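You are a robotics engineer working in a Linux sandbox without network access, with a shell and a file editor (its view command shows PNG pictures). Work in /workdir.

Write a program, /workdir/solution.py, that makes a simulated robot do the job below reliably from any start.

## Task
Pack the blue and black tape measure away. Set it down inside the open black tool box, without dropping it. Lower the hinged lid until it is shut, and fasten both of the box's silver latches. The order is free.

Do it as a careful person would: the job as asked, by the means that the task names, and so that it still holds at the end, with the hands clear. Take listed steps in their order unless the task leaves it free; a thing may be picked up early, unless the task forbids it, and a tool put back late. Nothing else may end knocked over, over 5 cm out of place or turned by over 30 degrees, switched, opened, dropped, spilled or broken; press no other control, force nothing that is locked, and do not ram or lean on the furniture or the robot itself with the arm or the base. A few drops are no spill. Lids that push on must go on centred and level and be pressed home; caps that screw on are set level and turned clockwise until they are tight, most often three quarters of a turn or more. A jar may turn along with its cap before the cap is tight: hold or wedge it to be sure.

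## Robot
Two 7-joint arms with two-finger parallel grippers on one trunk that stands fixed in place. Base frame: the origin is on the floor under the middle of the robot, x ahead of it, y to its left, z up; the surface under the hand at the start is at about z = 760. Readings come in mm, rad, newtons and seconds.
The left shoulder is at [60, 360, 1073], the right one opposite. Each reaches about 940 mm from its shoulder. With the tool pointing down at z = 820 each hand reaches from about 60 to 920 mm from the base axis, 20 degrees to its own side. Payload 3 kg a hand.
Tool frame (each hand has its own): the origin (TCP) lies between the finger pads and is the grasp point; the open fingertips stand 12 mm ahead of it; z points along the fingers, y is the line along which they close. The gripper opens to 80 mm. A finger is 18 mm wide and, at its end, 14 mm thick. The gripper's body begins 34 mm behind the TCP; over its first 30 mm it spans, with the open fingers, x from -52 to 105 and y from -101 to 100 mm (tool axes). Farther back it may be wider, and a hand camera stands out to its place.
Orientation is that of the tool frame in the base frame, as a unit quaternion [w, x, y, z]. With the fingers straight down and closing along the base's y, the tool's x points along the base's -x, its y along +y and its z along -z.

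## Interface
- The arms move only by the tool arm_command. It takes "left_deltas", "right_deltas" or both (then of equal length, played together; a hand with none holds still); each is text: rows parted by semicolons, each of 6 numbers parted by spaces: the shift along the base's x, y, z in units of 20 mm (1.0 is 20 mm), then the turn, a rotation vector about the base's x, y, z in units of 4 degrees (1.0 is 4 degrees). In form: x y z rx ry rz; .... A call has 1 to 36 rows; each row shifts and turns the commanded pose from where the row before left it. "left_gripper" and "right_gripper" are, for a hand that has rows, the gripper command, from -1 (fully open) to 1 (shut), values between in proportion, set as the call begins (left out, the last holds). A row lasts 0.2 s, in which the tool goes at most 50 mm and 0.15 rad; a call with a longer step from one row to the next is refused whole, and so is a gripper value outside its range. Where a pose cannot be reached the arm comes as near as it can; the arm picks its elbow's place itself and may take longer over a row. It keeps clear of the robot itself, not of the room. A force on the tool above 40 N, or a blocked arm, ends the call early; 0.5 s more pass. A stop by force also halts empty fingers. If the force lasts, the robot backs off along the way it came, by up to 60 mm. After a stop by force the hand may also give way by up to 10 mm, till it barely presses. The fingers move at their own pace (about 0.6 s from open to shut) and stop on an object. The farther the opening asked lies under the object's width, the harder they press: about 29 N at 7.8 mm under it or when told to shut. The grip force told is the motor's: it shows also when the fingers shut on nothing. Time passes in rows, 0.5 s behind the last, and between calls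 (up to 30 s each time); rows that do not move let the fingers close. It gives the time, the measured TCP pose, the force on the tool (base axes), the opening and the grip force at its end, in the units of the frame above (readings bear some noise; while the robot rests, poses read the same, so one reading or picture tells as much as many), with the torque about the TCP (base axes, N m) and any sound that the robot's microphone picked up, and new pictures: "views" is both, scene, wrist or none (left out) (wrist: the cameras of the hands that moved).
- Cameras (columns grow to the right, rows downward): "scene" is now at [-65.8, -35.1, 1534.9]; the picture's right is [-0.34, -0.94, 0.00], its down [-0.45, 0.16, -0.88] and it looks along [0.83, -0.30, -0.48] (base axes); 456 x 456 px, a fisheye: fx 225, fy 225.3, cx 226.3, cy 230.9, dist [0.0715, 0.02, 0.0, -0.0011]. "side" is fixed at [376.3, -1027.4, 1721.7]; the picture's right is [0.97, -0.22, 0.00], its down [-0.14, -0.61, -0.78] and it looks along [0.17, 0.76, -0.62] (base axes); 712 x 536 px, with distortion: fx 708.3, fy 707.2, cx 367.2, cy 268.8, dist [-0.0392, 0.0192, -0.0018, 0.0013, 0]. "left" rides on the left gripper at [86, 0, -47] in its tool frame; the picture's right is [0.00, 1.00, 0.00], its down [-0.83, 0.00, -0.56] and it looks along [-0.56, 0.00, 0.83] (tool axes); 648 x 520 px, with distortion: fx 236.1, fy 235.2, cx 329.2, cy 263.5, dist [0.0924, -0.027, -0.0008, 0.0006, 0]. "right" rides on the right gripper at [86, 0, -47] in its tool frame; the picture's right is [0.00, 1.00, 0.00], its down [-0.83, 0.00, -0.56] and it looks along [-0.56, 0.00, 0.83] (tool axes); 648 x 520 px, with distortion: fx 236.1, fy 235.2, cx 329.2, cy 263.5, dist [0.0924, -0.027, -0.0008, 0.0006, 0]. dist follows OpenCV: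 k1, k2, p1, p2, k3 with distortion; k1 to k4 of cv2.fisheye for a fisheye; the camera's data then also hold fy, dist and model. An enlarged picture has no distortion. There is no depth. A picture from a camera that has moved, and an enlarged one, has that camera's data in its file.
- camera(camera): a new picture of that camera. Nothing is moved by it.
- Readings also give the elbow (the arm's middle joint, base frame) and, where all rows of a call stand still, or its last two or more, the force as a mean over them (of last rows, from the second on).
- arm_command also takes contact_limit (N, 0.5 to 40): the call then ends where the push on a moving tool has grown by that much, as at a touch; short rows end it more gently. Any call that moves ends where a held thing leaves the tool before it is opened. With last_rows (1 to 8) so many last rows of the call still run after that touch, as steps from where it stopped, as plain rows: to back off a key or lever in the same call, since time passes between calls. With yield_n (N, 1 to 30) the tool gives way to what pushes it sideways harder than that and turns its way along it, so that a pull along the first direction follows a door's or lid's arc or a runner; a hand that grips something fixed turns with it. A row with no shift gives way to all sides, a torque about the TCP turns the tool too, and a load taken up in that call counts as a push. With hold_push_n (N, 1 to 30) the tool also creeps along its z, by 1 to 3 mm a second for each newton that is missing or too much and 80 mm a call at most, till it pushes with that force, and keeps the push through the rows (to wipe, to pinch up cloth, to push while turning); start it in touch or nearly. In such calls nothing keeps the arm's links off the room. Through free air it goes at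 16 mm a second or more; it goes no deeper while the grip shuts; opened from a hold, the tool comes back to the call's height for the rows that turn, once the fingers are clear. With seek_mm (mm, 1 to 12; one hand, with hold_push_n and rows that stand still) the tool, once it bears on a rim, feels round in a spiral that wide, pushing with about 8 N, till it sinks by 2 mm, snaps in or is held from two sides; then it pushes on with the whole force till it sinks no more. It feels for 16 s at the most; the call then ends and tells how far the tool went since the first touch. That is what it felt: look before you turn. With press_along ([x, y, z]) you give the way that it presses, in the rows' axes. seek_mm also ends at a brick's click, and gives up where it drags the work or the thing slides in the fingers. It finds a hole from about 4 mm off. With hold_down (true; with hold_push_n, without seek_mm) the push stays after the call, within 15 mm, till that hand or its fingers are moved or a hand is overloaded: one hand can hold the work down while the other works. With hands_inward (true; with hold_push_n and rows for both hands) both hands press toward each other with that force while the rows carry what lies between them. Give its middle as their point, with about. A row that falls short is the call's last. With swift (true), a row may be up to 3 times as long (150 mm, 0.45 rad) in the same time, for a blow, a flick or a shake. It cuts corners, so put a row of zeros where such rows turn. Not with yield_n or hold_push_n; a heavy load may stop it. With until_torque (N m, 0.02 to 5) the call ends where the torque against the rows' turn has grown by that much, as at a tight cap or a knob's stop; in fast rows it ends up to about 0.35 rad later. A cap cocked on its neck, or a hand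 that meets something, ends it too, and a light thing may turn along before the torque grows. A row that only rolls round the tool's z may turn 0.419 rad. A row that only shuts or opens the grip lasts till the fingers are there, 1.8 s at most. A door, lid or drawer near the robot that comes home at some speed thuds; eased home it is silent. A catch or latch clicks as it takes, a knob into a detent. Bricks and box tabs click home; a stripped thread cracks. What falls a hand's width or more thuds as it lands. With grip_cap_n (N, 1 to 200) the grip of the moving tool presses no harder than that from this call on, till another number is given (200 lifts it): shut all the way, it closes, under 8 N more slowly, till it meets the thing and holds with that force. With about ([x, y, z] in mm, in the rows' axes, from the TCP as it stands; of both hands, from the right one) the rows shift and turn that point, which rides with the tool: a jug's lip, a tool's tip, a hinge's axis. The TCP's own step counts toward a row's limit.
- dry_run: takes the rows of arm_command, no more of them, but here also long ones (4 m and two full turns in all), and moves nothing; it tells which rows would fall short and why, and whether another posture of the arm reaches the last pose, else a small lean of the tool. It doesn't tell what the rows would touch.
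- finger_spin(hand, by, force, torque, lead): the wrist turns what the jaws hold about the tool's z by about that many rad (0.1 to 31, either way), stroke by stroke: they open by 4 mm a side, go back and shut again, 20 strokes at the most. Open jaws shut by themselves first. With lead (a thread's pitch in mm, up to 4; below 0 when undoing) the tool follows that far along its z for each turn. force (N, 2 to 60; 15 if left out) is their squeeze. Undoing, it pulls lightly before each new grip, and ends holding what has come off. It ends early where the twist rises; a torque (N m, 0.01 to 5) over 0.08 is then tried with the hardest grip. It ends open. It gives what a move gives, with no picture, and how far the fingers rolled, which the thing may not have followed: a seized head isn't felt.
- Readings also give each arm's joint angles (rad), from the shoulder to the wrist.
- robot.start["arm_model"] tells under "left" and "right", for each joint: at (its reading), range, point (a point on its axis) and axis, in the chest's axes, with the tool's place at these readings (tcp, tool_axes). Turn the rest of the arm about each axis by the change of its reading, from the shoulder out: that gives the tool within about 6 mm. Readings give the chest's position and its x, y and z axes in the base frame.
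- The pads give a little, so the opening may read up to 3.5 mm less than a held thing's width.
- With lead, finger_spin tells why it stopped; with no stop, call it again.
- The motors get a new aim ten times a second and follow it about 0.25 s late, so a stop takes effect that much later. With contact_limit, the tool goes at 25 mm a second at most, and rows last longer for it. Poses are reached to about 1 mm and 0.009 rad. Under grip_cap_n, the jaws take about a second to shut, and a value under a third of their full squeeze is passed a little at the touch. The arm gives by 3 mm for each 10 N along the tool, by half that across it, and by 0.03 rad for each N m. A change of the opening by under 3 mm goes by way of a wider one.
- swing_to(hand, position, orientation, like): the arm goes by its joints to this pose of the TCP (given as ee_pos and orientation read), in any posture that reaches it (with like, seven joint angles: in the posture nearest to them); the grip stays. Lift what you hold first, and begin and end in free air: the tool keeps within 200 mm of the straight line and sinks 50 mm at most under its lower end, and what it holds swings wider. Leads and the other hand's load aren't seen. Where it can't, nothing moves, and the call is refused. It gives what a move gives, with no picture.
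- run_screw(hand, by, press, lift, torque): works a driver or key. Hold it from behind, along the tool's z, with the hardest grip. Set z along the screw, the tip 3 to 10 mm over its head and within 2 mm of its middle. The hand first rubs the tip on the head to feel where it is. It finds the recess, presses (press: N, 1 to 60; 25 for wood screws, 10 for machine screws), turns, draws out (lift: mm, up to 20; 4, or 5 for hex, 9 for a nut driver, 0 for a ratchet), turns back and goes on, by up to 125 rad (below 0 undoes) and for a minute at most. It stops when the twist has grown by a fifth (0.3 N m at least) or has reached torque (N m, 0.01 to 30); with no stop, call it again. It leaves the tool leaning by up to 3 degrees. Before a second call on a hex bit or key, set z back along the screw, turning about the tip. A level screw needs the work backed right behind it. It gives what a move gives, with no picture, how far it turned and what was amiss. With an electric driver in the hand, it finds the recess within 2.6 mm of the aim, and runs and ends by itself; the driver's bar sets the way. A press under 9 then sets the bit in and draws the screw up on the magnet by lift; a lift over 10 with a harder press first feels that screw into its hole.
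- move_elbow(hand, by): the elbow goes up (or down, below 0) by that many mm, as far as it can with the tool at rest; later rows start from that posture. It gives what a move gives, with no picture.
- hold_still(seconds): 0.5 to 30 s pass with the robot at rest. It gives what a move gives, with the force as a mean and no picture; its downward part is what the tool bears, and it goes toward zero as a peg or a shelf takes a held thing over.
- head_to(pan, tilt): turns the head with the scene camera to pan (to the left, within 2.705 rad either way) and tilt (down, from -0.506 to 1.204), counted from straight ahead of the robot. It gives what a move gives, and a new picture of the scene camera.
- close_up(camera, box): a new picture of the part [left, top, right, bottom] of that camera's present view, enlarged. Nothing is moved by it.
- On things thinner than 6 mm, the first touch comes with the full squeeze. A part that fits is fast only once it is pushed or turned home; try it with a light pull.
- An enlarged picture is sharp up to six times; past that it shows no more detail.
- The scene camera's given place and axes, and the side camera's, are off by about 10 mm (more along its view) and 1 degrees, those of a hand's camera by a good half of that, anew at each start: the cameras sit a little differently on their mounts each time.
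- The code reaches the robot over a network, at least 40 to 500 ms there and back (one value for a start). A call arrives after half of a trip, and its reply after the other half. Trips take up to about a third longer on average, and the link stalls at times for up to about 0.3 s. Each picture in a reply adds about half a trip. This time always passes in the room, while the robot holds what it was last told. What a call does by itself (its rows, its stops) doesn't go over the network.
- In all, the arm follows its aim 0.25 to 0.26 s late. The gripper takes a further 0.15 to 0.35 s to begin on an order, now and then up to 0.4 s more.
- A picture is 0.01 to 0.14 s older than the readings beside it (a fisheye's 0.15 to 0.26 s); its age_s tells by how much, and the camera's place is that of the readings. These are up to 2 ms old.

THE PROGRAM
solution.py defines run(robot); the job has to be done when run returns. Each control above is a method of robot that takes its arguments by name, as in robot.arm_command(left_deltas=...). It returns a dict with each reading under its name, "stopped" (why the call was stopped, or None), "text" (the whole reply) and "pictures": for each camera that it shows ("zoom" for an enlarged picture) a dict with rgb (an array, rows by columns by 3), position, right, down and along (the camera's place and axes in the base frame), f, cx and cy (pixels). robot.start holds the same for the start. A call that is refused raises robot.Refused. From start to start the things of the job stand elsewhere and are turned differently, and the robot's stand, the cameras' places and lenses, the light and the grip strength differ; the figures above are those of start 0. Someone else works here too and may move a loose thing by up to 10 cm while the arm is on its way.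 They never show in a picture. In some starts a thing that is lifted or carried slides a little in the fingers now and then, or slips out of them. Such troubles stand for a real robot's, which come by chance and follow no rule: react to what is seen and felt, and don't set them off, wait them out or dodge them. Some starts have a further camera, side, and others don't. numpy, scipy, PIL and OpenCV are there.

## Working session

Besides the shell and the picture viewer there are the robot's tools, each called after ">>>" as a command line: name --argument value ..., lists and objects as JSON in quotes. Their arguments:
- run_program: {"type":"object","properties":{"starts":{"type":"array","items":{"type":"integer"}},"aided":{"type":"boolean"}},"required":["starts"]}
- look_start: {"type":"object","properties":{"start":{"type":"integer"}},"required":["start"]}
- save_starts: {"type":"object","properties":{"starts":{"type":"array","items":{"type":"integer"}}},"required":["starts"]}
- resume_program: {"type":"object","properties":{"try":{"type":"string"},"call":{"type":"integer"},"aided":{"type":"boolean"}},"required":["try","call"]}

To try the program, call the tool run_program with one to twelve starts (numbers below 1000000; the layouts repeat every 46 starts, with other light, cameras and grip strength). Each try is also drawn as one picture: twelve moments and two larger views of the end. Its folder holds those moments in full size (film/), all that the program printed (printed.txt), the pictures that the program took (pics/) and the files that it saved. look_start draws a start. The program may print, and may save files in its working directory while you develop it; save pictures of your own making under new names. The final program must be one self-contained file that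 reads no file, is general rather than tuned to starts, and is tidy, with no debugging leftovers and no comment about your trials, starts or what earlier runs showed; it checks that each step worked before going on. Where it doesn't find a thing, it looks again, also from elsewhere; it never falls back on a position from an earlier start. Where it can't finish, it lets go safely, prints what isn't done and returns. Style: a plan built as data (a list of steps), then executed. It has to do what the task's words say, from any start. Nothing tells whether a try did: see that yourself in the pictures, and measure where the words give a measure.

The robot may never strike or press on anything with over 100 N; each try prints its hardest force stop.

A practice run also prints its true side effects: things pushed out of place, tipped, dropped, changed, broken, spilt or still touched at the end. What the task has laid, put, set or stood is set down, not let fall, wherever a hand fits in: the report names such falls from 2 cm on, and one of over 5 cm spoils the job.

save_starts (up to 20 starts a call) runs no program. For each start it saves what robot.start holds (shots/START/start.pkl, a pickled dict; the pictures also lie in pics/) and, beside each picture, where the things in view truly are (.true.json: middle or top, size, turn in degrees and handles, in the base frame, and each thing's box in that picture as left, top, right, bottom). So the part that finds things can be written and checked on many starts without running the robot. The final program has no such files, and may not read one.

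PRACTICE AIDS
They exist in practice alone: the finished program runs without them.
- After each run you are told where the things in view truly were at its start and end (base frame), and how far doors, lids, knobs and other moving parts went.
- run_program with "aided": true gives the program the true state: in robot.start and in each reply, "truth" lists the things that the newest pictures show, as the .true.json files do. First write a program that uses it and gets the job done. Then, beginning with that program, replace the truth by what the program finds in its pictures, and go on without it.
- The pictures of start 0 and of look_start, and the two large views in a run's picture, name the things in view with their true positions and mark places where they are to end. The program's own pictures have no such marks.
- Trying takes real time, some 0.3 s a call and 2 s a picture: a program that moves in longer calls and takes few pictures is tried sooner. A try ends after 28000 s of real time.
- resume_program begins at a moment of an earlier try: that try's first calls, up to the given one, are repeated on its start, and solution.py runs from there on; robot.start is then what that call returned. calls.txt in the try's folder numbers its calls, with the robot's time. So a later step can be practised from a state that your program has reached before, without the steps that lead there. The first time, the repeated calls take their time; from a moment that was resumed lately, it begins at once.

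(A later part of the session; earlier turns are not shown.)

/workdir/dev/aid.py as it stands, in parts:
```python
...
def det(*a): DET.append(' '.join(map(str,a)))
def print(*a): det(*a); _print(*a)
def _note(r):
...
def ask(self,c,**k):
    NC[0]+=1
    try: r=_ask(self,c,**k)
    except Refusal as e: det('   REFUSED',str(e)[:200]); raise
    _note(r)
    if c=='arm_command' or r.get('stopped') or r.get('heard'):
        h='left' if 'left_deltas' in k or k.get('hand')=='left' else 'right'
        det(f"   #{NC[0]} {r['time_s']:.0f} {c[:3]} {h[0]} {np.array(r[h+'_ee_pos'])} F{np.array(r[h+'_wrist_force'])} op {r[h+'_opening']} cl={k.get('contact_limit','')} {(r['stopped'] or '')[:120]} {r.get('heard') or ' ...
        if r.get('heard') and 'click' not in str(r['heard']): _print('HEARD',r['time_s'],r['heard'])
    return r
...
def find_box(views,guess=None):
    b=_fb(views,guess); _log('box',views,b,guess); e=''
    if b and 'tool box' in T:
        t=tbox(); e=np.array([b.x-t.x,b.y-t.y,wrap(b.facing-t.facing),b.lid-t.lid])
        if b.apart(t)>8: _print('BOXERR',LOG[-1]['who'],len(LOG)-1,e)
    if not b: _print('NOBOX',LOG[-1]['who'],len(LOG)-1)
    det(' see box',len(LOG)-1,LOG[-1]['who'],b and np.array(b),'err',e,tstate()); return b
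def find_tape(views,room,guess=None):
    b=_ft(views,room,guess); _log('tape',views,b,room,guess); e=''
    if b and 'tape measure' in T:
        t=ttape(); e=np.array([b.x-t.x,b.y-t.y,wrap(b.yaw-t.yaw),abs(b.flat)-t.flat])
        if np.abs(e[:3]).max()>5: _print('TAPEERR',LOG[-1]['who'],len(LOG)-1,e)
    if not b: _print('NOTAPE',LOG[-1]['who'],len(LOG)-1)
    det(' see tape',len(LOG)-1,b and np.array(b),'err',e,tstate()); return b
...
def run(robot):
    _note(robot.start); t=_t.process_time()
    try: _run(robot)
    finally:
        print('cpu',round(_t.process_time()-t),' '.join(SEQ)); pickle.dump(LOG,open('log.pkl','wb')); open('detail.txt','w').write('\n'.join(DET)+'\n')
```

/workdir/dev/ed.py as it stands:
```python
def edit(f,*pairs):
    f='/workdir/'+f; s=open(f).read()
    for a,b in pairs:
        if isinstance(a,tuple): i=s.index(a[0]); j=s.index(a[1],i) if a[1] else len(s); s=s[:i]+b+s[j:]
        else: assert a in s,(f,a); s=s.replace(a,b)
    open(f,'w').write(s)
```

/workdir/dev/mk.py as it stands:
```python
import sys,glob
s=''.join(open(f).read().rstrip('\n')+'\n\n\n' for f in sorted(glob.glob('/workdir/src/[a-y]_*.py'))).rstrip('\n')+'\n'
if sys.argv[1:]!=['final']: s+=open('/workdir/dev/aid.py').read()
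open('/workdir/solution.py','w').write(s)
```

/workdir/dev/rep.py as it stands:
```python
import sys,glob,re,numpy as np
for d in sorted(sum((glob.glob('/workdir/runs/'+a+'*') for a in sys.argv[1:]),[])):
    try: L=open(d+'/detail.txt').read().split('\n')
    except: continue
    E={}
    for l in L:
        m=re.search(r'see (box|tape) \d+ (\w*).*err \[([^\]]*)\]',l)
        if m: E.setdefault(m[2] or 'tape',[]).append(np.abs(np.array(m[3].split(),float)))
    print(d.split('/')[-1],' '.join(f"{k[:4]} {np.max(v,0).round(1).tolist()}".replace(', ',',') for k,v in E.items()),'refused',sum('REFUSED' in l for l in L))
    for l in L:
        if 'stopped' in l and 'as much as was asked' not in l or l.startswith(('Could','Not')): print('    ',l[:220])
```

```bash
cd /workdir; grep -v "^ mount\|begin\|latch off" runs/028_start95/detail.txt | sed 's/stopped in row.*asked; the commanded pose[^c]*/STOP /' | cut -c1-150 | sed -n '28,84p'
```

```text
 see tape 6 [622.   -1.4 138.2   0.  767. ] err [ 1.  -1.4 -0.8  0. ] box 668,20,-11 lid 105.0 L90.0 R90.0 tape [621.0, 0.0, 797.0] 139.0/1
* lower_lid #105 210.2
   #108 228 arm r [ 402.3 -482.2 1298.7] F[ 0.3 -0.1  0.2] op 79.8 cl=  
 see box 7 box_was_moved [666.8  20.9 348.4 104.8] err [-1.2  0.9 -0.6 -0.2] box 668,20,-11 lid 105.0 L90.0 R90.0 tape [621.0, 0.0, 797.0] 139.0/1
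   #116 241 arm l [ 533.1  241.2 1052.7] F[-0.2 -0.7  0.1] op 80.0 cl=6  
   #117 249 arm l [741.8 197.5 996.8] F[ 1.3 -0.1 -2.4] op 80.0 cl=  
   #118 251 arm l [769.2 188.1 945.3] F[ 1.1  2.  -2.3] op 80.0 cl=  
   #119 252 arm l [769.8 190.  945.3] F[ 0.6 -0.4 -2.9] op 80.0 cl=  
   #120 254 arm l [769.7 190.3 941.2] F[-0.4 -0.3 -2.9] op 80.0 cl=2.5 STOP 
   #121 256 arm l [770.1 192.7 944.2] F[ 0.8 -1.3 -2.8] op 80.0 cl=  
   #122 258 arm l [770.5 192.9 938.7] F[ 0.2  0.3 -0.2] op 79.9 cl=2.5 STOP 
   #123 260 arm l [770.5 195.9 939.8] F[ 0.2 -0.6 -3. ] op 80.0 cl=  
   #124 262 arm l [770.8 196.3 933.7] F[ 0.1  0.4 -1.7] op 80.0 cl=2.5 STOP 
   #125 264 arm l [770.9 197.8 935.6] F[ 0.1 -0.3 -3.3] op 80.0 cl=  
   #126 267 arm l [771.4 199.4 927.6] F[-0.8  3.  -0.4] op 80.0 cl=2.5 STOP click
   #127 269 arm l [771.9 207.2 929.4] F[0.9 0.4 0.5] op 80.0 cl=  
   #128 270 arm l [780.4 247.1 929. ] F[ 0.1  0.1 -0.3] op 80.0 cl=  
* inspect #128 269.5
 see box 8 inspect [667.7  19.9 348.9   0. ] err [-0.3 -0.1 -0.1  0. ] box 668,20,-11 lid -0.0 L90.0 R90.0 tape [621.0, 0.0, 797.0] 139.0/1
* fasten_latches #140 287.4
* slide_box #140 287.4 ('right', 153, (24, 60, 0.4), '[640.7  19.9 438.9   0. ]handle')
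   #146 305 arm r [ 667.9   19.4 1022.5] F[-0.4 -0.5  0.2] op 69.8 cl=  
 see box 9 box_was_moved [667.3  20.7 348.8   0. ] err [-0.7  0.7 -0.2  0. ] box 668,20,-11 lid -0.0 L90.0 R90.0 tape [621.0, 0.0, 797.0] 139.0/1
   #151 313 arm r [669.5  20.  957.5] F[0.4 0.3 0.6] op 69.8 cl=6  
   #152 314 arm r [669.   20.1 957.4] F[-1.8  0.3  0.1] op 21.9 cl=  
   #153 322 arm r [640.7  53.8 957.8] F[-1.1 -1.9  0.5] op 24.7 cl=  
   #154 326 arm r [639.6  21.  957.9] F[-0.6  6.2  1.2] op 21.7 cl=  
   #155 328 arm r [639.6  20.8 957.8] F[ 0.2  0.2 -0.1] op 70.5 cl=  
   #156 329 arm r [ 640.    19.2 1023.1] F[-1.2 -0.3 -0.8] op 70.5 cl=  
* inspect #156 329.0
   #159 334 arm r [ 583.9   12.6 1154.4] F[-0.1  0.6 -1.4] op 80.1 cl=  
 see box 10 inspect [640.6  20.3 438.9   0. ] err [ 0.6 -0.7 -0.1  0. ] box 640,21,79 lid -0.0 L90.0 R90.0 tape [660.0, -26.0, 797.0] -131.0/1
* fasten_latches #170 351.3
 see box 11 box_was_moved [638.6  21.9 438.3   0. ] err [-1.4  0.9 -0.7  0. ] box 640,21,79 lid -0.0 L90.0 R90.0 tape [660.0, -26.0, 797.0] -131.0/1
   #177 365 arm l [791.5 224.9 901.6] F[-0.9 -0.2  0.1] op 0.3 cl=  
   #178 368 arm l [786.  199.5 830.9] F[ 0.9 -0.6  0.7] op 0.3 cl=6  
   #179 373 arm l [777.8 151.  896.2] F[ 1.2 -0.3  0.5] op 0.3 cl=10  
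   #180 377 arm l [773.  131.1 896.4] F[0.5 0.1 0.6] op 0.3 cl=6 STOP click
   #181 378 arm l [786.5 200.2 962.1] F[ 0.2 -0.3  0.5] op 0.3 cl=  
   #186 386 arm l [571.9 267.9 898.3] F[-0.5  0.7 -0.5] op 79.6 cl=  
 see box 12 box_was_moved [637.5  17.7  77.2   0. ] err [-1.5 -0.3 -0.8  0. ] box 639,18,78 lid -0.0 L0.0 R90.0 tape [658.0, -29.0, 797.0] -132.0/1
* inspect #190 388.3
 see box 13 inspect [639.5  18.1  77.9   0. ] err [ 0.5  0.1 -0.1  0. ] box 639,18,78 lid -0.0 L0.0 R90.0 tape [658.0, -29.0, 797.0] -132.0/1
* fasten_latches #202 409.4
 see box 14 box_was_moved [639.3  19.2  77.8   0. ] err [ 0.3  1.2 -0.2  0. ] box 639,18,78 lid -0.0 L0.0 R90.0 tape [658.0, -29.0, 797.0] -132.0/1
   #214 433 arm l [574.5 267.3 898.2] F[ 0.1  0.3 -0.5] op 0.0 cl=  
   #215 436 arm l [569.  242.5 828.5] F[-0.3 -0.1 -0.2] op 0.0 cl=6  
   #216 441 arm l [558.9 193.  892.4] F[-0.1  0.9  0.5] op 0.0 cl=10  
   #217 444 arm l [555.9 175.1 893.7] F[ 0.   0.4 -0.1] op 0.0 cl=6 STOP click
   #218 446 arm l [569.  242.6 959.5] F[ 0.2 -0.5 -0.6] op 0.0 cl=  
* inspect #218 445.7
   #220 450 arm l [ 623.2  404.7 1147.4] F[0.1 0.  0.8] op 80.0 cl=  
 see box 15 inspect [639.9  18.1  77.8   0. ] err [ 0.9  1.1 -0.2  0. ] box 639,17,78 lid -0.0 L0.0 R0.0 tape [658.0, -30.0, 797.0] -132.0/1
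* put_box_back #231 464.6
* slide_box #231 464.6 ('left', 154, (24, 60, 0.4), '[702.7   9.6 357.8   0. ]handle')
   #239 483 arm l [ 639.8   17.7 1023.1] F[ 0.1 -0.2  0.2] op 70.0 cl=  
 see box 16 box_was_moved [634.7  18.2  78.    0. ] err [-4.3  1.2  0.   0. ] box 639,17,78 lid -0.0 L0.0 R0.0 tape [658.0, -30.0, 797.0] -132.0/1
```

```bash
cd /workdir; python3 - <<'E'
exec(open('dev/ed.py').read())
edit('dev/aid.py',("def print(*a): det(*a); _print(*a)","ODD=[]\ndef print(*a): det(*a); _print(*a); ODD.append(1)"),
 ("_print('BOXERR'","print('BOXERR'"),("_print('NOBOX'","print('NOBOX'"),("_print('TAPEERR'","print('TAPEERR'"),("_print('NOTAPE'","print('NOTAPE'"),("_print('HEARD'","print('HEARD'"),
 ("if np.abs(e[:3]).max()>5:","if np.abs(e[:2 if t.flat else 3]).max()>5:"),
 ("pickle.dump(LOG,open('log.pkl','wb')); ","len(ODD)>1 and pickle.dump(LOG,open('log.pkl','wb')); "))
E
python3 dev/mk.py dev; rm -f runs/028_start{102,108,116}/log.pkl
```

```text
(no output)
```

>>> run_program --starts '[96,97,98,99,100,101,103,104,105,106,107,109]' --aided true

```text
start 96: the program ran to its end; ended at 335 s after 149 calls; force stops 0; side effects: none; picture: runs/029_start96/film.png
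truly, at the start (base frame, mm): tape measure middle [655.0, -432.0, 793.0], turned -98.0 degrees; tool box middle [692.0, 156.0, 821.0], turned -81.0 degrees; tool box lid middle [864.0, 183.0, 978.0], turned to 105.0 degrees (shut 0.0, open 105.0); left tool box latch middle [541.0, 245.0, 855.0], turned to 90.0 degrees (shut 0.0, open 90.0); right tool box latch middle [576.0, 24.0, 855.0], turned to 90.0 degrees (shut 0.0, open 90.0)
truly, at the end (base frame, mm): tape measure middle [676.0, 88.0, 797.0], turned -6.0 degrees; tool box middle [696.0, 157.0, 821.0], turned -81.0 degrees; tool box lid middle [693.0, 157.0, 926.0], turned to -0.0 degrees (shut 0.0, open 105.0); left tool box latch middle [562.0, 250.0, 884.0], turned to 0.0 degrees (shut 0.0, open 90.0); right tool box latch middle [597.0, 28.0, 884.0], turned to 0.0 degrees (shut 0.0, open 90.0)
truly, parts that move: tool box lid turns from 0 (shut) to 105 (open) degrees: 105 at the start, -0 to 105 on the way, -0 at the end; left tool box latch turns from 0 (shut) to 90 (open) degrees: 90 at the start, 0 to 90 on the way, 0 at the end; right tool box latch turns from 0 (shut) to 90 (open) degrees: 90 at the start, 0 to 90 on the way, 0 at the end; degreaser bottle trigger turns from 0 (shut) to 20 (open) degrees: -0 at the start, -0 to -0 on the way, -0 at the end; bend key slides from 0 (shut) to 5 (open) mm: -0 at the start, -0 to -0 on the way, -0 at the end; belt run key slides from 0 (shut) to 5 (open) mm: -0 at the start, -0 to -0 on the way, -0 at the end; parts scale tare button slides from 0 (shut) to 2 (open) mm: -0 at the start, -0 to -0 on the way, -0 at the end; control switch turns from -45 (shut) to 45 (open) degrees: 45 at the start, 45 to 45 on the way, 45 at the end
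cpu 100 surv pick pack lowe insp fast insp clea

start 97: the program ran to its end; ended at 339 s after 153 calls; force stops 0; side effects: none; picture: runs/029_start97/film.png
truly, at the start (base frame, mm): tape measure middle [862.0, -316.0, 793.0], turned 55.0 degrees; tool box middle [714.0, 65.0, 821.0], turned -92.0 degrees; tool box lid middle [889.0, 60.0, 978.0], turned to 105.0 degrees (shut 0.0, open 105.0); left tool box latch middle [582.0, 180.0, 855.0], turned to 90.0 degrees (shut 0.0, open 90.0); right tool box latch middle [576.0, -44.0, 855.0], turned to 90.0 degrees (shut 0.0, open 90.0)
truly, at the end (base frame, mm): tape measure middle [686.0, -1.0, 797.0], turned 148.0 degrees; tool box middle [718.0, 64.0, 821.0], turned -92.0 degrees; tool box lid middle [716.0, 64.0, 926.0], turned to -0.0 degrees (shut 0.0, open 105.0); left tool box latch middle [603.0, 180.0, 884.0], turned to 0.0 degrees (shut 0.0, open 90.0); right tool box latch middle [597.0, -44.0, 884.0], turned to 0.0 degrees (shut 0.0, open 90.0)
truly, parts that move: tool box lid turns from 0 (shut) to 105 (open) degrees: 105 at the start, -0 to 105 on the way, -0 at the end; left tool box latch turns from 0 (shut) to 90 (open) degrees: 90 at the start, 0 to 90 on the way, 0 at the end; right tool box latch turns from 0 (shut) to 90 (open) degrees: 90 at the start, 0 to 90 on the way, 0 at the end; degreaser bottle trigger turns from 0 (shut) to 20 (open) degrees: -0 at the start, -0 to -0 on the way, -0 at the end; parts scale tare button slides from 0 (shut) to 2 (open) mm: -0 at the start, -0 to -0 on the way, -0 at the end; bend key slides from 0 (shut) to 5 (open) mm: -0 at the start, -0 to -0 on the way, -0 at the end; belt run key slides from 0 (shut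) to 5 (open) mm: -0 at the start, -0 to -0 on the way, -0 at the end; control switch turns from -45 (shut) to 45 (open) degrees: 45 at the start, 45 to 45 on the way, 45 at the end
BOXERR box_was_moved 5 [-3.   2.3  1.6 -0.1]
cpu 90 surv pick pack lowe insp fast insp clea

start 98: the program ran to its end; ended at 491 s after 182 calls; force stops 0; side effects: none; picture: runs/029_start98/film.png
truly, at the start (base frame, mm): tape measure middle [712.0, -553.0, 793.0], turned -135.0 degrees; tool box middle [686.0, -143.0, 821.0], turned -71.0 degrees; tool box lid middle [851.0, -86.0, 978.0], turned to 105.0 degrees (shut 0.0, open 105.0); left tool box latch middle [522.0, -81.0, 855.0], turned to 90.0 degrees (shut 0.0, open 90.0); right tool box latch middle [595.0, -293.0, 855.0], turned to 90.0 degrees (shut 0.0, open 90.0)
truly, at the end (base frame, mm): tape measure middle [717.0, -221.0, 797.0], turned -116.0 degrees; tool box middle [691.0, -140.0, 821.0], turned -71.0 degrees; tool box lid middle [688.0, -141.0, 926.0], turned to -0.0 degrees (shut 0.0, open 105.0); left tool box latch middle [543.0, -73.0, 884.0], turned to 0.0 degrees (shut 0.0, open 90.0); right tool box latch middle [615.0, -285.0, 884.0], turned to 0.0 degrees (shut 0.0, open 90.0)
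truly, parts that move: tool box lid turns from 0 (shut) to 105 (open) degrees: 105 at the start, -0 to 105 on the way, -0 at the end; left tool box latch turns from 0 (shut) to 90 (open) degrees: 90 at the start, 0 to 90 on the way, 0 at the end; right tool box latch turns from 0 (shut) to 90 (open) degrees: 90 at the start, 0 to 90 on the way, 0 at the end; degreaser bottle trigger turns from 0 (shut) to 20 (open) degrees: -0 at the start, -0 to -0 on the way, -0 at the end; bend key slides from 0 (shut) to 5 (open) mm: -0 at the start, -0 to -0 on the way, -0 at the end; parts scale tare button slides from 0 (shut) to 2 (open) mm: -0 at the start, -0 to -0 on the way, -0 at the end; belt run key slides from 0 (shut) to 5 (open) mm: -0 at the start, -0 to -0 on the way, -0 at the end; control switch turns from -45 (shut) to 45 (open) degrees: 45 at the start, 45 to 45 on the way, 45 at the end
cpu 122 surv pick pack lowe insp fast insp fast insp clea

start 99: the program ran to its end; ended at 513 s after 236 calls; force stops 0; side effects: none; picture: runs/029_start99/film.png
truly, at the start (base frame, mm): tape measure middle [570.0, -366.0, 793.0], turned -71.0 degrees; tool box middle [604.0, 0.0, 821.0], turned 92.0 degrees; tool box lid middle [430.0, -7.0, 978.0], turned to 105.0 degrees (shut 0.0, open 105.0); left tool box latch middle [743.0, -107.0, 855.0], turned to 90.0 degrees (shut 0.0, open 90.0); right tool box latch middle [735.0, 117.0, 855.0], turned to 90.0 degrees (shut 0.0, open 90.0)
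truly, at the end (base frame, mm): tape measure middle [571.0, -37.0, 797.0], turned -19.0 degrees; tool box middle [605.0, 0.0, 821.0], turned 101.0 degrees; tool box lid middle [607.0, 0.0, 926.0], turned to -0.0 degrees (shut 0.0, open 105.0); left tool box latch middle [741.0, -88.0, 884.0], turned to 0.0 degrees (shut 0.0, open 90.0); right tool box latch middle [700.0, 132.0, 884.0], turned to 0.0 degrees (shut 0.0, open 90.0)
truly, parts that move: tool box lid turns from 0 (shut) to 105 (open) degrees: 105 at the start, -0 to 105 on the way, -0 at the end; left tool box latch turns from 0 (shut) to 90 (open) degrees: 90 at the start, 0 to 90 on the way, 0 at the end; right tool box latch turns from 0 (shut) to 90 (open) degrees: 90 at the start, 0 to 90 on the way, 0 at the end; bend key slides from 0 (shut) to 5 (open) mm: -0 at the start, -0 to -0 on the way, -0 at the end; belt run key slides from 0 (shut) to 5 (open) mm: -0 at the start, -0 to -0 on the way, -0 at the end; parts scale tare button slides from 0 (shut) to 2 (open) mm: -0 at the start, -0 to -0 on the way, -0 at the end; control switch turns from -45 (shut) to 45 (open) degrees: 45 at the start, 45 to 45 on the way, 45 at the end; gauge slider slides from 0 (shut) to 98 (open) mm: 0 at the start, 0 to 0 on the way, 0 at the end
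cpu 147 surv pick pack lowe insp fast slid insp fast insp fast insp put_ slid insp clea

start 100: the program ran to its end; ended at 463 s after 212 calls; force stops 0; side effects: none; picture: runs/029_start100/film.png
truly, at the start (base frame, mm): tape measure middle [645.0, -423.0, 793.0], turned -49.0 degrees; tool box middle [761.0, 118.0, 821.0], turned -93.0 degrees; tool box lid middle [936.0, 110.0, 978.0], turned to 105.0 degrees (shut 0.0, open 105.0); left tool box latch middle [631.0, 236.0, 855.0], turned to 90.0 degrees (shut 0.0, open 90.0); right tool box latch middle [621.0, 12.0, 855.0], turned to 90.0 degrees (shut 0.0, open 90.0)
truly, at the end (base frame, mm): tape measure middle [757.0, 56.0, 797.0], turned -170.0 degrees; tool box middle [762.0, 120.0, 821.0], turned -95.0 degrees; tool box lid middle [759.0, 121.0, 926.0], turned to -0.0 degrees (shut 0.0, open 105.0); left tool box latch middle [653.0, 242.0, 884.0], turned to 0.0 degrees (shut 0.0, open 90.0); right tool box latch middle [635.0, 18.0, 884.0], turned to 0.0 degrees (shut 0.0, open 90.0)
truly, parts that move: tool box lid turns from 0 (shut) to 105 (open) degrees: 105 at the start, -0 to 105 on the way, -0 at the end; left tool box latch turns from 0 (shut) to 90 (open) degrees: 90 at the start, 0 to 90 on the way, 0 at the end; right tool box latch turns from 0 (shut) to 90 (open) degrees: 90 at the start, 0 to 90 on the way, 0 at the end; degreaser bottle trigger turns from 0 (shut) to 20 (open) degrees: -0 at the start, -0 to -0 on the way, -0 at the end; bend key slides from 0 (shut) to 5 (open) mm: -0 at the start, -0 to -0 on the way, -0 at the end; belt run key slides from 0 (shut) to 5 (open) mm: -0 at the start, -0 to -0 on the way, -0 at the end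; parts scale tare button slides from 0 (shut) to 2 (open) mm: -0 at the start, -0 to -0 on the way, -0 at the end; belt stop key slides from 0 (shut) to 5 (open) mm: -0 at the start, -0 to -0 on the way, -0 at the end
cpu 144 surv pick pack lowe slid insp lowe insp fast insp put_ slid insp clea

start 101: the program ran to its end; ended at 435 s after 171 calls; force stops 0; side effects: none; picture: runs/029_start101/film.png
truly, at the start (base frame, mm): tape measure middle [666.0, -458.0, 793.0], turned 16.0 degrees; tool box middle [750.0, 50.0, 821.0], turned -90.0 degrees; tool box lid middle [925.0, 50.0, 978.0], turned to 105.0 degrees (shut 0.0, open 105.0); left tool box latch middle [615.0, 162.0, 855.0], turned to 90.0 degrees (shut 0.0, open 90.0); right tool box latch middle [615.0, -62.0, 855.0], turned to 90.0 degrees (shut 0.0, open 90.0)
truly, at the end (base frame, mm): tape measure middle [767.0, -60.0, 797.0], turned 53.0 degrees; tool box middle [754.0, 25.0, 821.0], turned -82.0 degrees; tool box lid middle [752.0, 25.0, 926.0], turned to -0.0 degrees (shut 0.0, open 105.0); left tool box latch middle [622.0, 120.0, 884.0], turned to 0.0 degrees (shut 0.0, open 90.0); right tool box latch middle [653.0, -102.0, 884.0], turned to 0.0 degrees (shut 0.0, open 90.0)
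truly, parts that move: tool box lid turns from 0 (shut) to 105 (open) degrees: 105 at the start, -0 to 105 on the way, -0 at the end; left tool box latch turns from 0 (shut) to 90 (open) degrees: 90 at the start, 0 to 90 on the way, 0 at the end; right tool box latch turns from 0 (shut) to 90 (open) degrees: 90 at the start, 0 to 90 on the way, 0 at the end; degreaser bottle trigger turns from 0 (shut) to 20 (open) degrees: -0 at the start, -0 to -0 on the way, -0 at the end; parts scale tare button slides from 0 (shut) to 2 (open) mm: -0 at the start, -0 to -0 on the way, -0 at the end; bend key slides from 0 (shut) to 5 (open) mm: -0 at the start, -0 to -0 on the way, -0 at the end; belt run key slides from 0 (shut) to 5 (open) mm: -0 at the start, -0 to -0 on the way, -0 at the end; control switch turns from -45 (shut) to 45 (open) degrees: 45 at the start, 45 to 45 on the way, 45 at the end
BOXERR inspect 11 [-42.5  -0.7  -8.2   0. ]
cpu 127 surv pick pack lowe slid insp lowe insp fast insp clea

start 103: the program ran to its end; ended at 724 s after 358 calls; force stops 0; side effects: none; picture: runs/029_start103/film.png
truly, at the start (base frame, mm): tape measure middle [733.0, -367.0, 793.0], turned 144.0 degrees; tool box middle [700.0, 0.0, 821.0], turned -90.0 degrees; tool box lid middle [875.0, 0.0, 978.0], turned to 105.0 degrees (shut 0.0, open 105.0); left tool box latch middle [565.0, 112.0, 855.0], turned to 90.0 degrees (shut 0.0, open 90.0); right tool box latch middle [565.0, -112.0, 855.0], turned to 90.0 degrees (shut 0.0, open 90.0)
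truly, at the end (base frame, mm): tape measure middle [705.0, -86.0, 797.0], turned 135.0 degrees; tool box middle [702.0, 1.0, 821.0], turned -90.0 degrees; tool box lid middle [700.0, 1.0, 926.0], turned to -0.0 degrees (shut 0.0, open 105.0); left tool box latch middle [584.0, 114.0, 884.0], turned to 0.0 degrees (shut 0.0, open 90.0); right tool box latch middle [584.0, -110.0, 884.0], turned to 0.0 degrees (shut 0.0, open 90.0)
truly, parts that move: tool box lid turns from 0 (shut) to 105 (open) degrees: 105 at the start, -0 to 105 on the way, -0 at the end; left tool box latch turns from 0 (shut) to 90 (open) degrees: 90 at the start, -0 to 90 on the way, 0 at the end; right tool box latch turns from 0 (shut) to 90 (open) degrees: 90 at the start, 0 to 90 on the way, 0 at the end; bend key slides from 0 (shut) to 5 (open) mm: -0 at the start, -0 to -0 on the way, -0 at the end; degreaser bottle trigger turns from 0 (shut) to 20 (open) degrees: -0 at the start, -0 to -0 on the way, -0 at the end; parts scale tare button slides from 0 (shut) to 2 (open) mm: -0 at the start, -0 to -0 on the way, -0 at the end; belt run key slides from 0 (shut) to 5 (open) mm: -0 at the start, -0 to -0 on the way, -0 at the end; control switch turns from -45 (shut) to 45 (open) degrees: 45 at the start, 45 to 45 on the way, 45 at the end
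BOXERR inspect 15 [23.3 -3.1 -0.1  0. ]
BOXERR inspect 17 [-45.4   2.8  -0.2   0. ]
BOXERR inspect 19 [-47.8   2.6  -0.3   0. ]
BOXERR inspect 21 [-46.9   3.4  -0.2   0. ]
BOXERR inspect 23 [-47.8   2.9  -0.4   0. ]
Not done: put the box back in its place.
cpu 197 surv pick pack lowe slid insp lowe insp fast slid insp fast insp put_ slid insp put_ slid insp put_ slid insp put_ slid insp put_ slid insp put_ slid insp clea

start 104: the program ran to its end; ended at 481 s after 225 calls; force stops 0; side effects: none; picture: runs/029_start104/film.png
truly, at the start (base frame, mm): tape measure middle [674.0, -281.0, 793.0], turned -26.0 degrees; tool box middle [736.0, 198.0, 821.0], turned 80.0 degrees; tool box lid middle [564.0, 230.0, 978.0], turned to 105.0 degrees (shut 0.0, open 105.0); left tool box latch middle [848.0, 63.0, 855.0], turned to 90.0 degrees (shut 0.0, open 90.0); right tool box latch middle [889.0, 284.0, 855.0], turned to 90.0 degrees (shut 0.0, open 90.0)
truly, at the end (base frame, mm): tape measure middle [689.0, 173.0, 797.0], turned -41.0 degrees; tool box middle [735.0, 194.0, 821.0], turned 79.0 degrees; tool box lid middle [737.0, 194.0, 926.0], turned to -0.0 degrees (shut 0.0, open 105.0); left tool box latch middle [830.0, 62.0, 884.0], turned to 0.0 degrees (shut 0.0, open 90.0); right tool box latch middle [872.0, 282.0, 884.0], turned to 0.0 degrees (shut 0.0, open 90.0)
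truly, parts that move: tool box lid turns from 0 (shut) to 105 (open) degrees: 105 at the start, -0 to 105 on the way, -0 at the end; left tool box latch turns from 0 (shut) to 90 (open) degrees: 90 at the start, 0 to 90 on the way, 0 at the end; right tool box latch turns from 0 (shut) to 90 (open) degrees: 90 at the start, 0 to 90 on the way, 0 at the end; degreaser bottle trigger turns from 0 (shut) to 20 (open) degrees: -0 at the start, -0 to -0 on the way, -0 at the end; gauge slider slides from 0 (shut) to 98 (open) mm: 0 at the start, 0 to 0 on the way, 0 at the end; bend key slides from 0 (shut) to 5 (open) mm: -0 at the start, -0 to -0 on the way, -0 at the end; belt run key slides from 0 (shut) to 5 (open) mm: -0 at the start, -0 to -0 on the way, -0 at the end; belt stop key slides from 0 (shut) to 5 (open) mm: -0 at the start, -0 to -0 on the way, -0 at the end
cpu 176 surv pick slid insp pick pack lowe insp fast slid insp fast insp put_ slid insp clea

start 105: the program ran to its end; ended at 359 s after 146 calls; force stops 0; side effects: none; picture: runs/029_start105/film.png
truly, at the start (base frame, mm): tape measure middle [612.0, -266.0, 793.0], turned -140.0 degrees; tool box middle [684.0, 64.0, 821.0], turned -72.0 degrees; tool box lid middle [850.0, 117.0, 978.0], turned to 105.0 degrees (shut 0.0, open 105.0); left tool box latch middle [521.0, 129.0, 855.0], turned to 90.0 degrees (shut 0.0, open 90.0); right tool box latch middle [590.0, -84.0, 855.0], turned to 90.0 degrees (shut 0.0, open 90.0)
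truly, at the end (base frame, mm): tape measure middle [713.0, -14.0, 797.0], turned -117.0 degrees; tool box middle [685.0, 65.0, 821.0], turned -72.0 degrees; tool box lid middle [683.0, 64.0, 926.0], turned to -0.0 degrees (shut 0.0, open 105.0); left tool box latch middle [539.0, 135.0, 884.0], turned to 0.0 degrees (shut 0.0, open 90.0); right tool box latch middle [607.0, -78.0, 884.0], turned to 0.0 degrees (shut 0.0, open 90.0)
truly, parts that move: tool box lid turns from 0 (shut) to 105 (open) degrees: 105 at the start, -0 to 105 on the way, -0 at the end; left tool box latch turns from 0 (shut) to 90 (open) degrees: 90 at the start, -0 to 90 on the way, 0 at the end; right tool box latch turns from 0 (shut) to 90 (open) degrees: 90 at the start, 0 to 90 on the way, 0 at the end; degreaser bottle trigger turns from 0 (shut) to 20 (open) degrees: -0 at the start, -0 to -0 on the way, -0 at the end; parts scale tare button slides from 0 (shut) to 2 (open) mm: -0 at the start, -0 to -0 on the way, -0 at the end; bend key slides from 0 (shut) to 5 (open) mm: -0 at the start, -0 to -0 on the way, -0 at the end; gauge slider slides from 0 (shut) to 98 (open) mm: 0 at the start, 0 to 0 on the way, 0 at the end
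cpu 87 surv pick pack lowe insp fast insp clea

start 106: the program ran to its end; ended at 517 s after 231 calls; force stops 0; side effects: none; picture: runs/029_start106/film.png
truly, at the start (base frame, mm): tape measure middle [751.0, -374.0, 793.0], turned -18.0 degrees; tool box middle [696.0, 233.0, 821.0], turned 98.0 degrees; tool box lid middle [523.0, 207.0, 978.0], turned to 105.0 degrees (shut 0.0, open 105.0); left tool box latch middle [846.0, 142.0, 855.0], turned to 90.0 degrees (shut 0.0, open 90.0); right tool box latch middle [813.0, 364.0, 855.0], turned to 90.0 degrees (shut 0.0, open 90.0)
truly, at the end (base frame, mm): tape measure middle [674.0, 158.0, 797.0], turned 158.0 degrees; tool box middle [694.0, 228.0, 821.0], turned 98.0 degrees; tool box lid middle [696.0, 228.0, 926.0], turned to -0.0 degrees (shut 0.0, open 105.0); left tool box latch middle [827.0, 134.0, 884.0], turned to 0.0 degrees (shut 0.0, open 90.0); right tool box latch middle [795.0, 356.0, 884.0], turned to 0.0 degrees (shut 0.0, open 90.0)
truly, parts that move: tool box lid turns from 0 (shut) to 105 (open) degrees: 105 at the start, -0 to 105 on the way, -0 at the end; left tool box latch turns from 0 (shut) to 90 (open) degrees: 90 at the start, 0 to 90 on the way, 0 at the end; right tool box latch turns from 0 (shut) to 90 (open) degrees: 90 at the start, -0 to 90 on the way, 0 at the end; degreaser bottle trigger turns from 0 (shut) to 20 (open) degrees: -0 at the start, -0 to -0 on the way, -0 at the end; gauge slider slides from 0 (shut) to 98 (open) mm: 0 at the start, 0 to 0 on the way, 0 at the end; bend key slides from 0 (shut) to 5 (open) mm: -0 at the start, -0 to -0 on the way, -0 at the end; belt run key slides from 0 (shut) to 5 (open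) mm: -0 at the start, -0 to -0 on the way, -0 at the end; belt stop key slides from 0 (shut) to 5 (open) mm: -0 at the start, -0 to -0 on the way, -0 at the end
cpu 187 surv pick slid insp pick pack lowe insp fast slid insp fast insp put_ slid insp clea

start 107: the program ran to its end; ended at 522 s after 229 calls; force stops 0; side effects: none; picture: runs/029_start107/film.png
truly, at the start (base frame, mm): tape measure middle [690.0, -278.0, 793.0], turned -117.0 degrees; tool box middle [705.0, 173.0, 821.0], turned 88.0 degrees; tool box lid middle [531.0, 180.0, 978.0], turned to 105.0 degrees (shut 0.0, open 105.0); left tool box latch middle [835.0, 55.0, 855.0], turned to 90.0 degrees (shut 0.0, open 90.0); right tool box latch middle [844.0, 279.0, 855.0], turned to 90.0 degrees (shut 0.0, open 90.0)
truly, at the end (base frame, mm): tape measure middle [672.0, 108.0, 797.0], turned 148.0 degrees; tool box middle [704.0, 172.0, 821.0], turned 88.0 degrees; tool box lid middle [706.0, 172.0, 926.0], turned to -0.0 degrees (shut 0.0, open 105.0); left tool box latch middle [818.0, 56.0, 884.0], turned to 0.0 degrees (shut 0.0, open 90.0); right tool box latch middle [826.0, 280.0, 884.0], turned to 0.0 degrees (shut 0.0, open 90.0)
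truly, parts that move: tool box lid turns from 0 (shut) to 105 (open) degrees: 105 at the start, -0 to 105 on the way, -0 at the end; left tool box latch turns from 0 (shut) to 90 (open) degrees: 90 at the start, 0 to 90 on the way, 0 at the end; right tool box latch turns from 0 (shut) to 90 (open) degrees: 90 at the start, -0 to 90 on the way, 0 at the end; degreaser bottle trigger turns from 0 (shut) to 20 (open) degrees: -0 at the start, -0 to -0 on the way, -0 at the end; gauge slider slides from 0 (shut) to 98 (open) mm: 0 at the start, 0 to 0 on the way, 0 at the end; parts scale tare button slides from 0 (shut) to 2 (open) mm: -0 at the start, -0 to -0 on the way, -0 at the end; bend key slides from 0 (shut) to 5 (open) mm: -0 at the start, -0 to -0 on the way, -0 at the end; control switch turns from -45 (shut) to 45 (open) degrees: 45 at the start, 45 to 45 on the way, 45 at the end
cpu 175 surv pick slid insp pick pack lowe insp fast slid insp fast insp put_ slid insp clea

start 109: the program ran to its end; ended at 546 s after 217 calls; force stops 0; side effects: none; picture: runs/029_start109/film.png
truly, at the start (base frame, mm): tape measure middle [860.0, -278.0, 793.0], turned 143.0 degrees; tool box middle [740.0, 19.0, 821.0], turned -91.0 degrees; tool box lid middle [915.0, 15.0, 978.0], turned to 105.0 degrees (shut 0.0, open 105.0); left tool box latch middle [608.0, 134.0, 855.0], turned to 90.0 degrees (shut 0.0, open 90.0); right tool box latch middle [602.0, -90.0, 855.0], turned to 90.0 degrees (shut 0.0, open 90.0)
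truly, at the end (base frame, mm): tape measure middle [772.0, -46.0, 797.0], turned 122.0 degrees; tool box middle [742.0, 20.0, 821.0], turned -91.0 degrees; tool box lid middle [740.0, 20.0, 926.0], turned to -0.0 degrees (shut 0.0, open 105.0); left tool box latch middle [627.0, 134.0, 884.0], turned to 0.0 degrees (shut 0.0, open 90.0); right tool box latch middle [622.0, -90.0, 884.0], turned to 0.0 degrees (shut 0.0, open 90.0)
truly, parts that move: tool box lid turns from 0 (shut) to 105 (open) degrees: 105 at the start, -0 to 105 on the way, -0 at the end; left tool box latch turns from 0 (shut) to 90 (open) degrees: 90 at the start, 0 to 90 on the way, 0 at the end; right tool box latch turns from 0 (shut) to 90 (open) degrees: 90 at the start, 0 to 90 on the way, 0 at the end; degreaser bottle trigger turns from 0 (shut) to 20 (open) degrees: -0 at the start, -0 to -0 on the way, -0 at the end; parts scale tare button slides from 0 (shut) to 2 (open) mm: -0 at the start, -0 to -0 on the way, -0 at the end; bend key slides from 0 (shut) to 5 (open) mm: -0 at the start, -0 to -0 on the way, -0 at the end; belt run key slides from 0 (shut) to 5 (open) mm: -0 at the start, -0 to -0 on the way, -0 at the end; control switch turns from -45 (shut) to 45 (open) degrees: 45 at the start, 45 to 45 on the way, 45 at the end
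TAPEERR pick_up_tape 2 [ -5.9 -10.   46.3   1. ]
cpu 139 surv pick pick slid insp pick pick pack lowe insp fast insp put_ slid insp clea
```

```bash
cd /workdir; python3 dev/rep.py 029
```

```text
029_start100 surv [1.3,0.7,0.4,0.5] tape [2.1,1.7,0.8,0.0] box_ [1.9,4.1,1.0,2.6] insp [4.6,2.8,0.6,0.6] refused 0
029_start101 surv [0.0,0.7,0.2,0.5] tape [0.6,0.8,0.7,0.0] box_ [3.8,1.5,0.9,4.2] insp [42.5,2.5,8.2,1.3] refused 0
029_start103 surv [0.8,0.2,0.0,1.2] tape [2.0,2.8,1.0,0.0] box_ [4.7,4.0,0.4,1.4] insp [47.8,3.4,0.8,0.6] refused 0
     Not done: put the box back in its place.
029_start104 surv [0.6,0.3,0.4,0.1] tape [0.5,2.3,1.1,0.0] box_ [1.0,2.3,0.5,0.6] insp [1.1,1.6,0.3,0.6] refused 0
029_start105 surv [0.1,0.6,0.2,0.4] tape [1.2,1.8,1.7,0.0] box_ [1.7,2.6,0.9,2.6] insp [0.9,1.9,0.4,0.0] refused 0
029_start106 surv [0.6,1.1,0.5,0.5] tape [1.1,0.6,1.3,0.0] box_ [2.0,3.2,0.7,0.8] insp [2.3,3.1,0.7,0.7] refused 0
029_start107 surv [0.0,1.0,0.2,0.2] tape [1.7,0.7,0.4,0.0] box_ [2.1,3.2,0.5,1.2] insp [2.1,2.4,1.0,0.3] refused 0
029_start109 surv [0.4,1.7,0.3,0.0] tape [5.9,10.0,46.3,1.0] box_ [2.6,1.5,0.4,1.0] insp [4.7,1.4,0.4,0.5] refused 0
029_start96 surv [0.2,0.5,0.1,0.3] tape [0.8,1.6,0.6,0.0] box_ [2.4,1.7,0.2,1.6] insp [0.8,3.1,0.4,0.0] refused 0
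029_start97 surv [0.2,1.0,0.4,0.7] tape [1.0,2.0,2.7,0.0] box_ [3.1,2.7,1.6,3.4] insp [4.4,1.5,0.2,0.0] refused 0
029_start98 surv [1.3,0.0,0.1,0.0] tape [1.7,0.6,0.5,0.0] box_ [2.0,1.5,0.5,1.4] insp [2.1,0.9,0.5,0.0] refused 0
029_start99 surv [0.9,1.0,0.1,0.2] tape [1.4,2.2,1.1,0.0] box_ [1.6,3.3,0.4,0.9] insp [1.9,1.9,0.6,0.0] refused 0
```

```bash
cd /workdir && ls && wc -l src/* && ls runs | tail -30
```

```text
dev
pics
runs
shots
solution.py
src
start0
  190 src/a_geometry.py
  131 src/b_arm.py
   82 src/c_plan.py
   84 src/d_robot.py
  108 src/e_camera.py
  255 src/f_strokes.py
  168 src/g_box_vision.py
  111 src/h_tape_vision.py
  348 src/x_job.py
 1477 total
021_start67
021_start71
021_start81
022_start0
023_start0
023_start28
024_start0
025_start0
026_start92
026_start93
026_start94
027_start92
028_start102
028_start108
028_start116
028_start92
028_start93
028_start95
029_start100
029_start101
029_start103
029_start104
029_start105
029_start106
029_start107
029_start109
029_start96
029_start97
029_start98
029_start99
```

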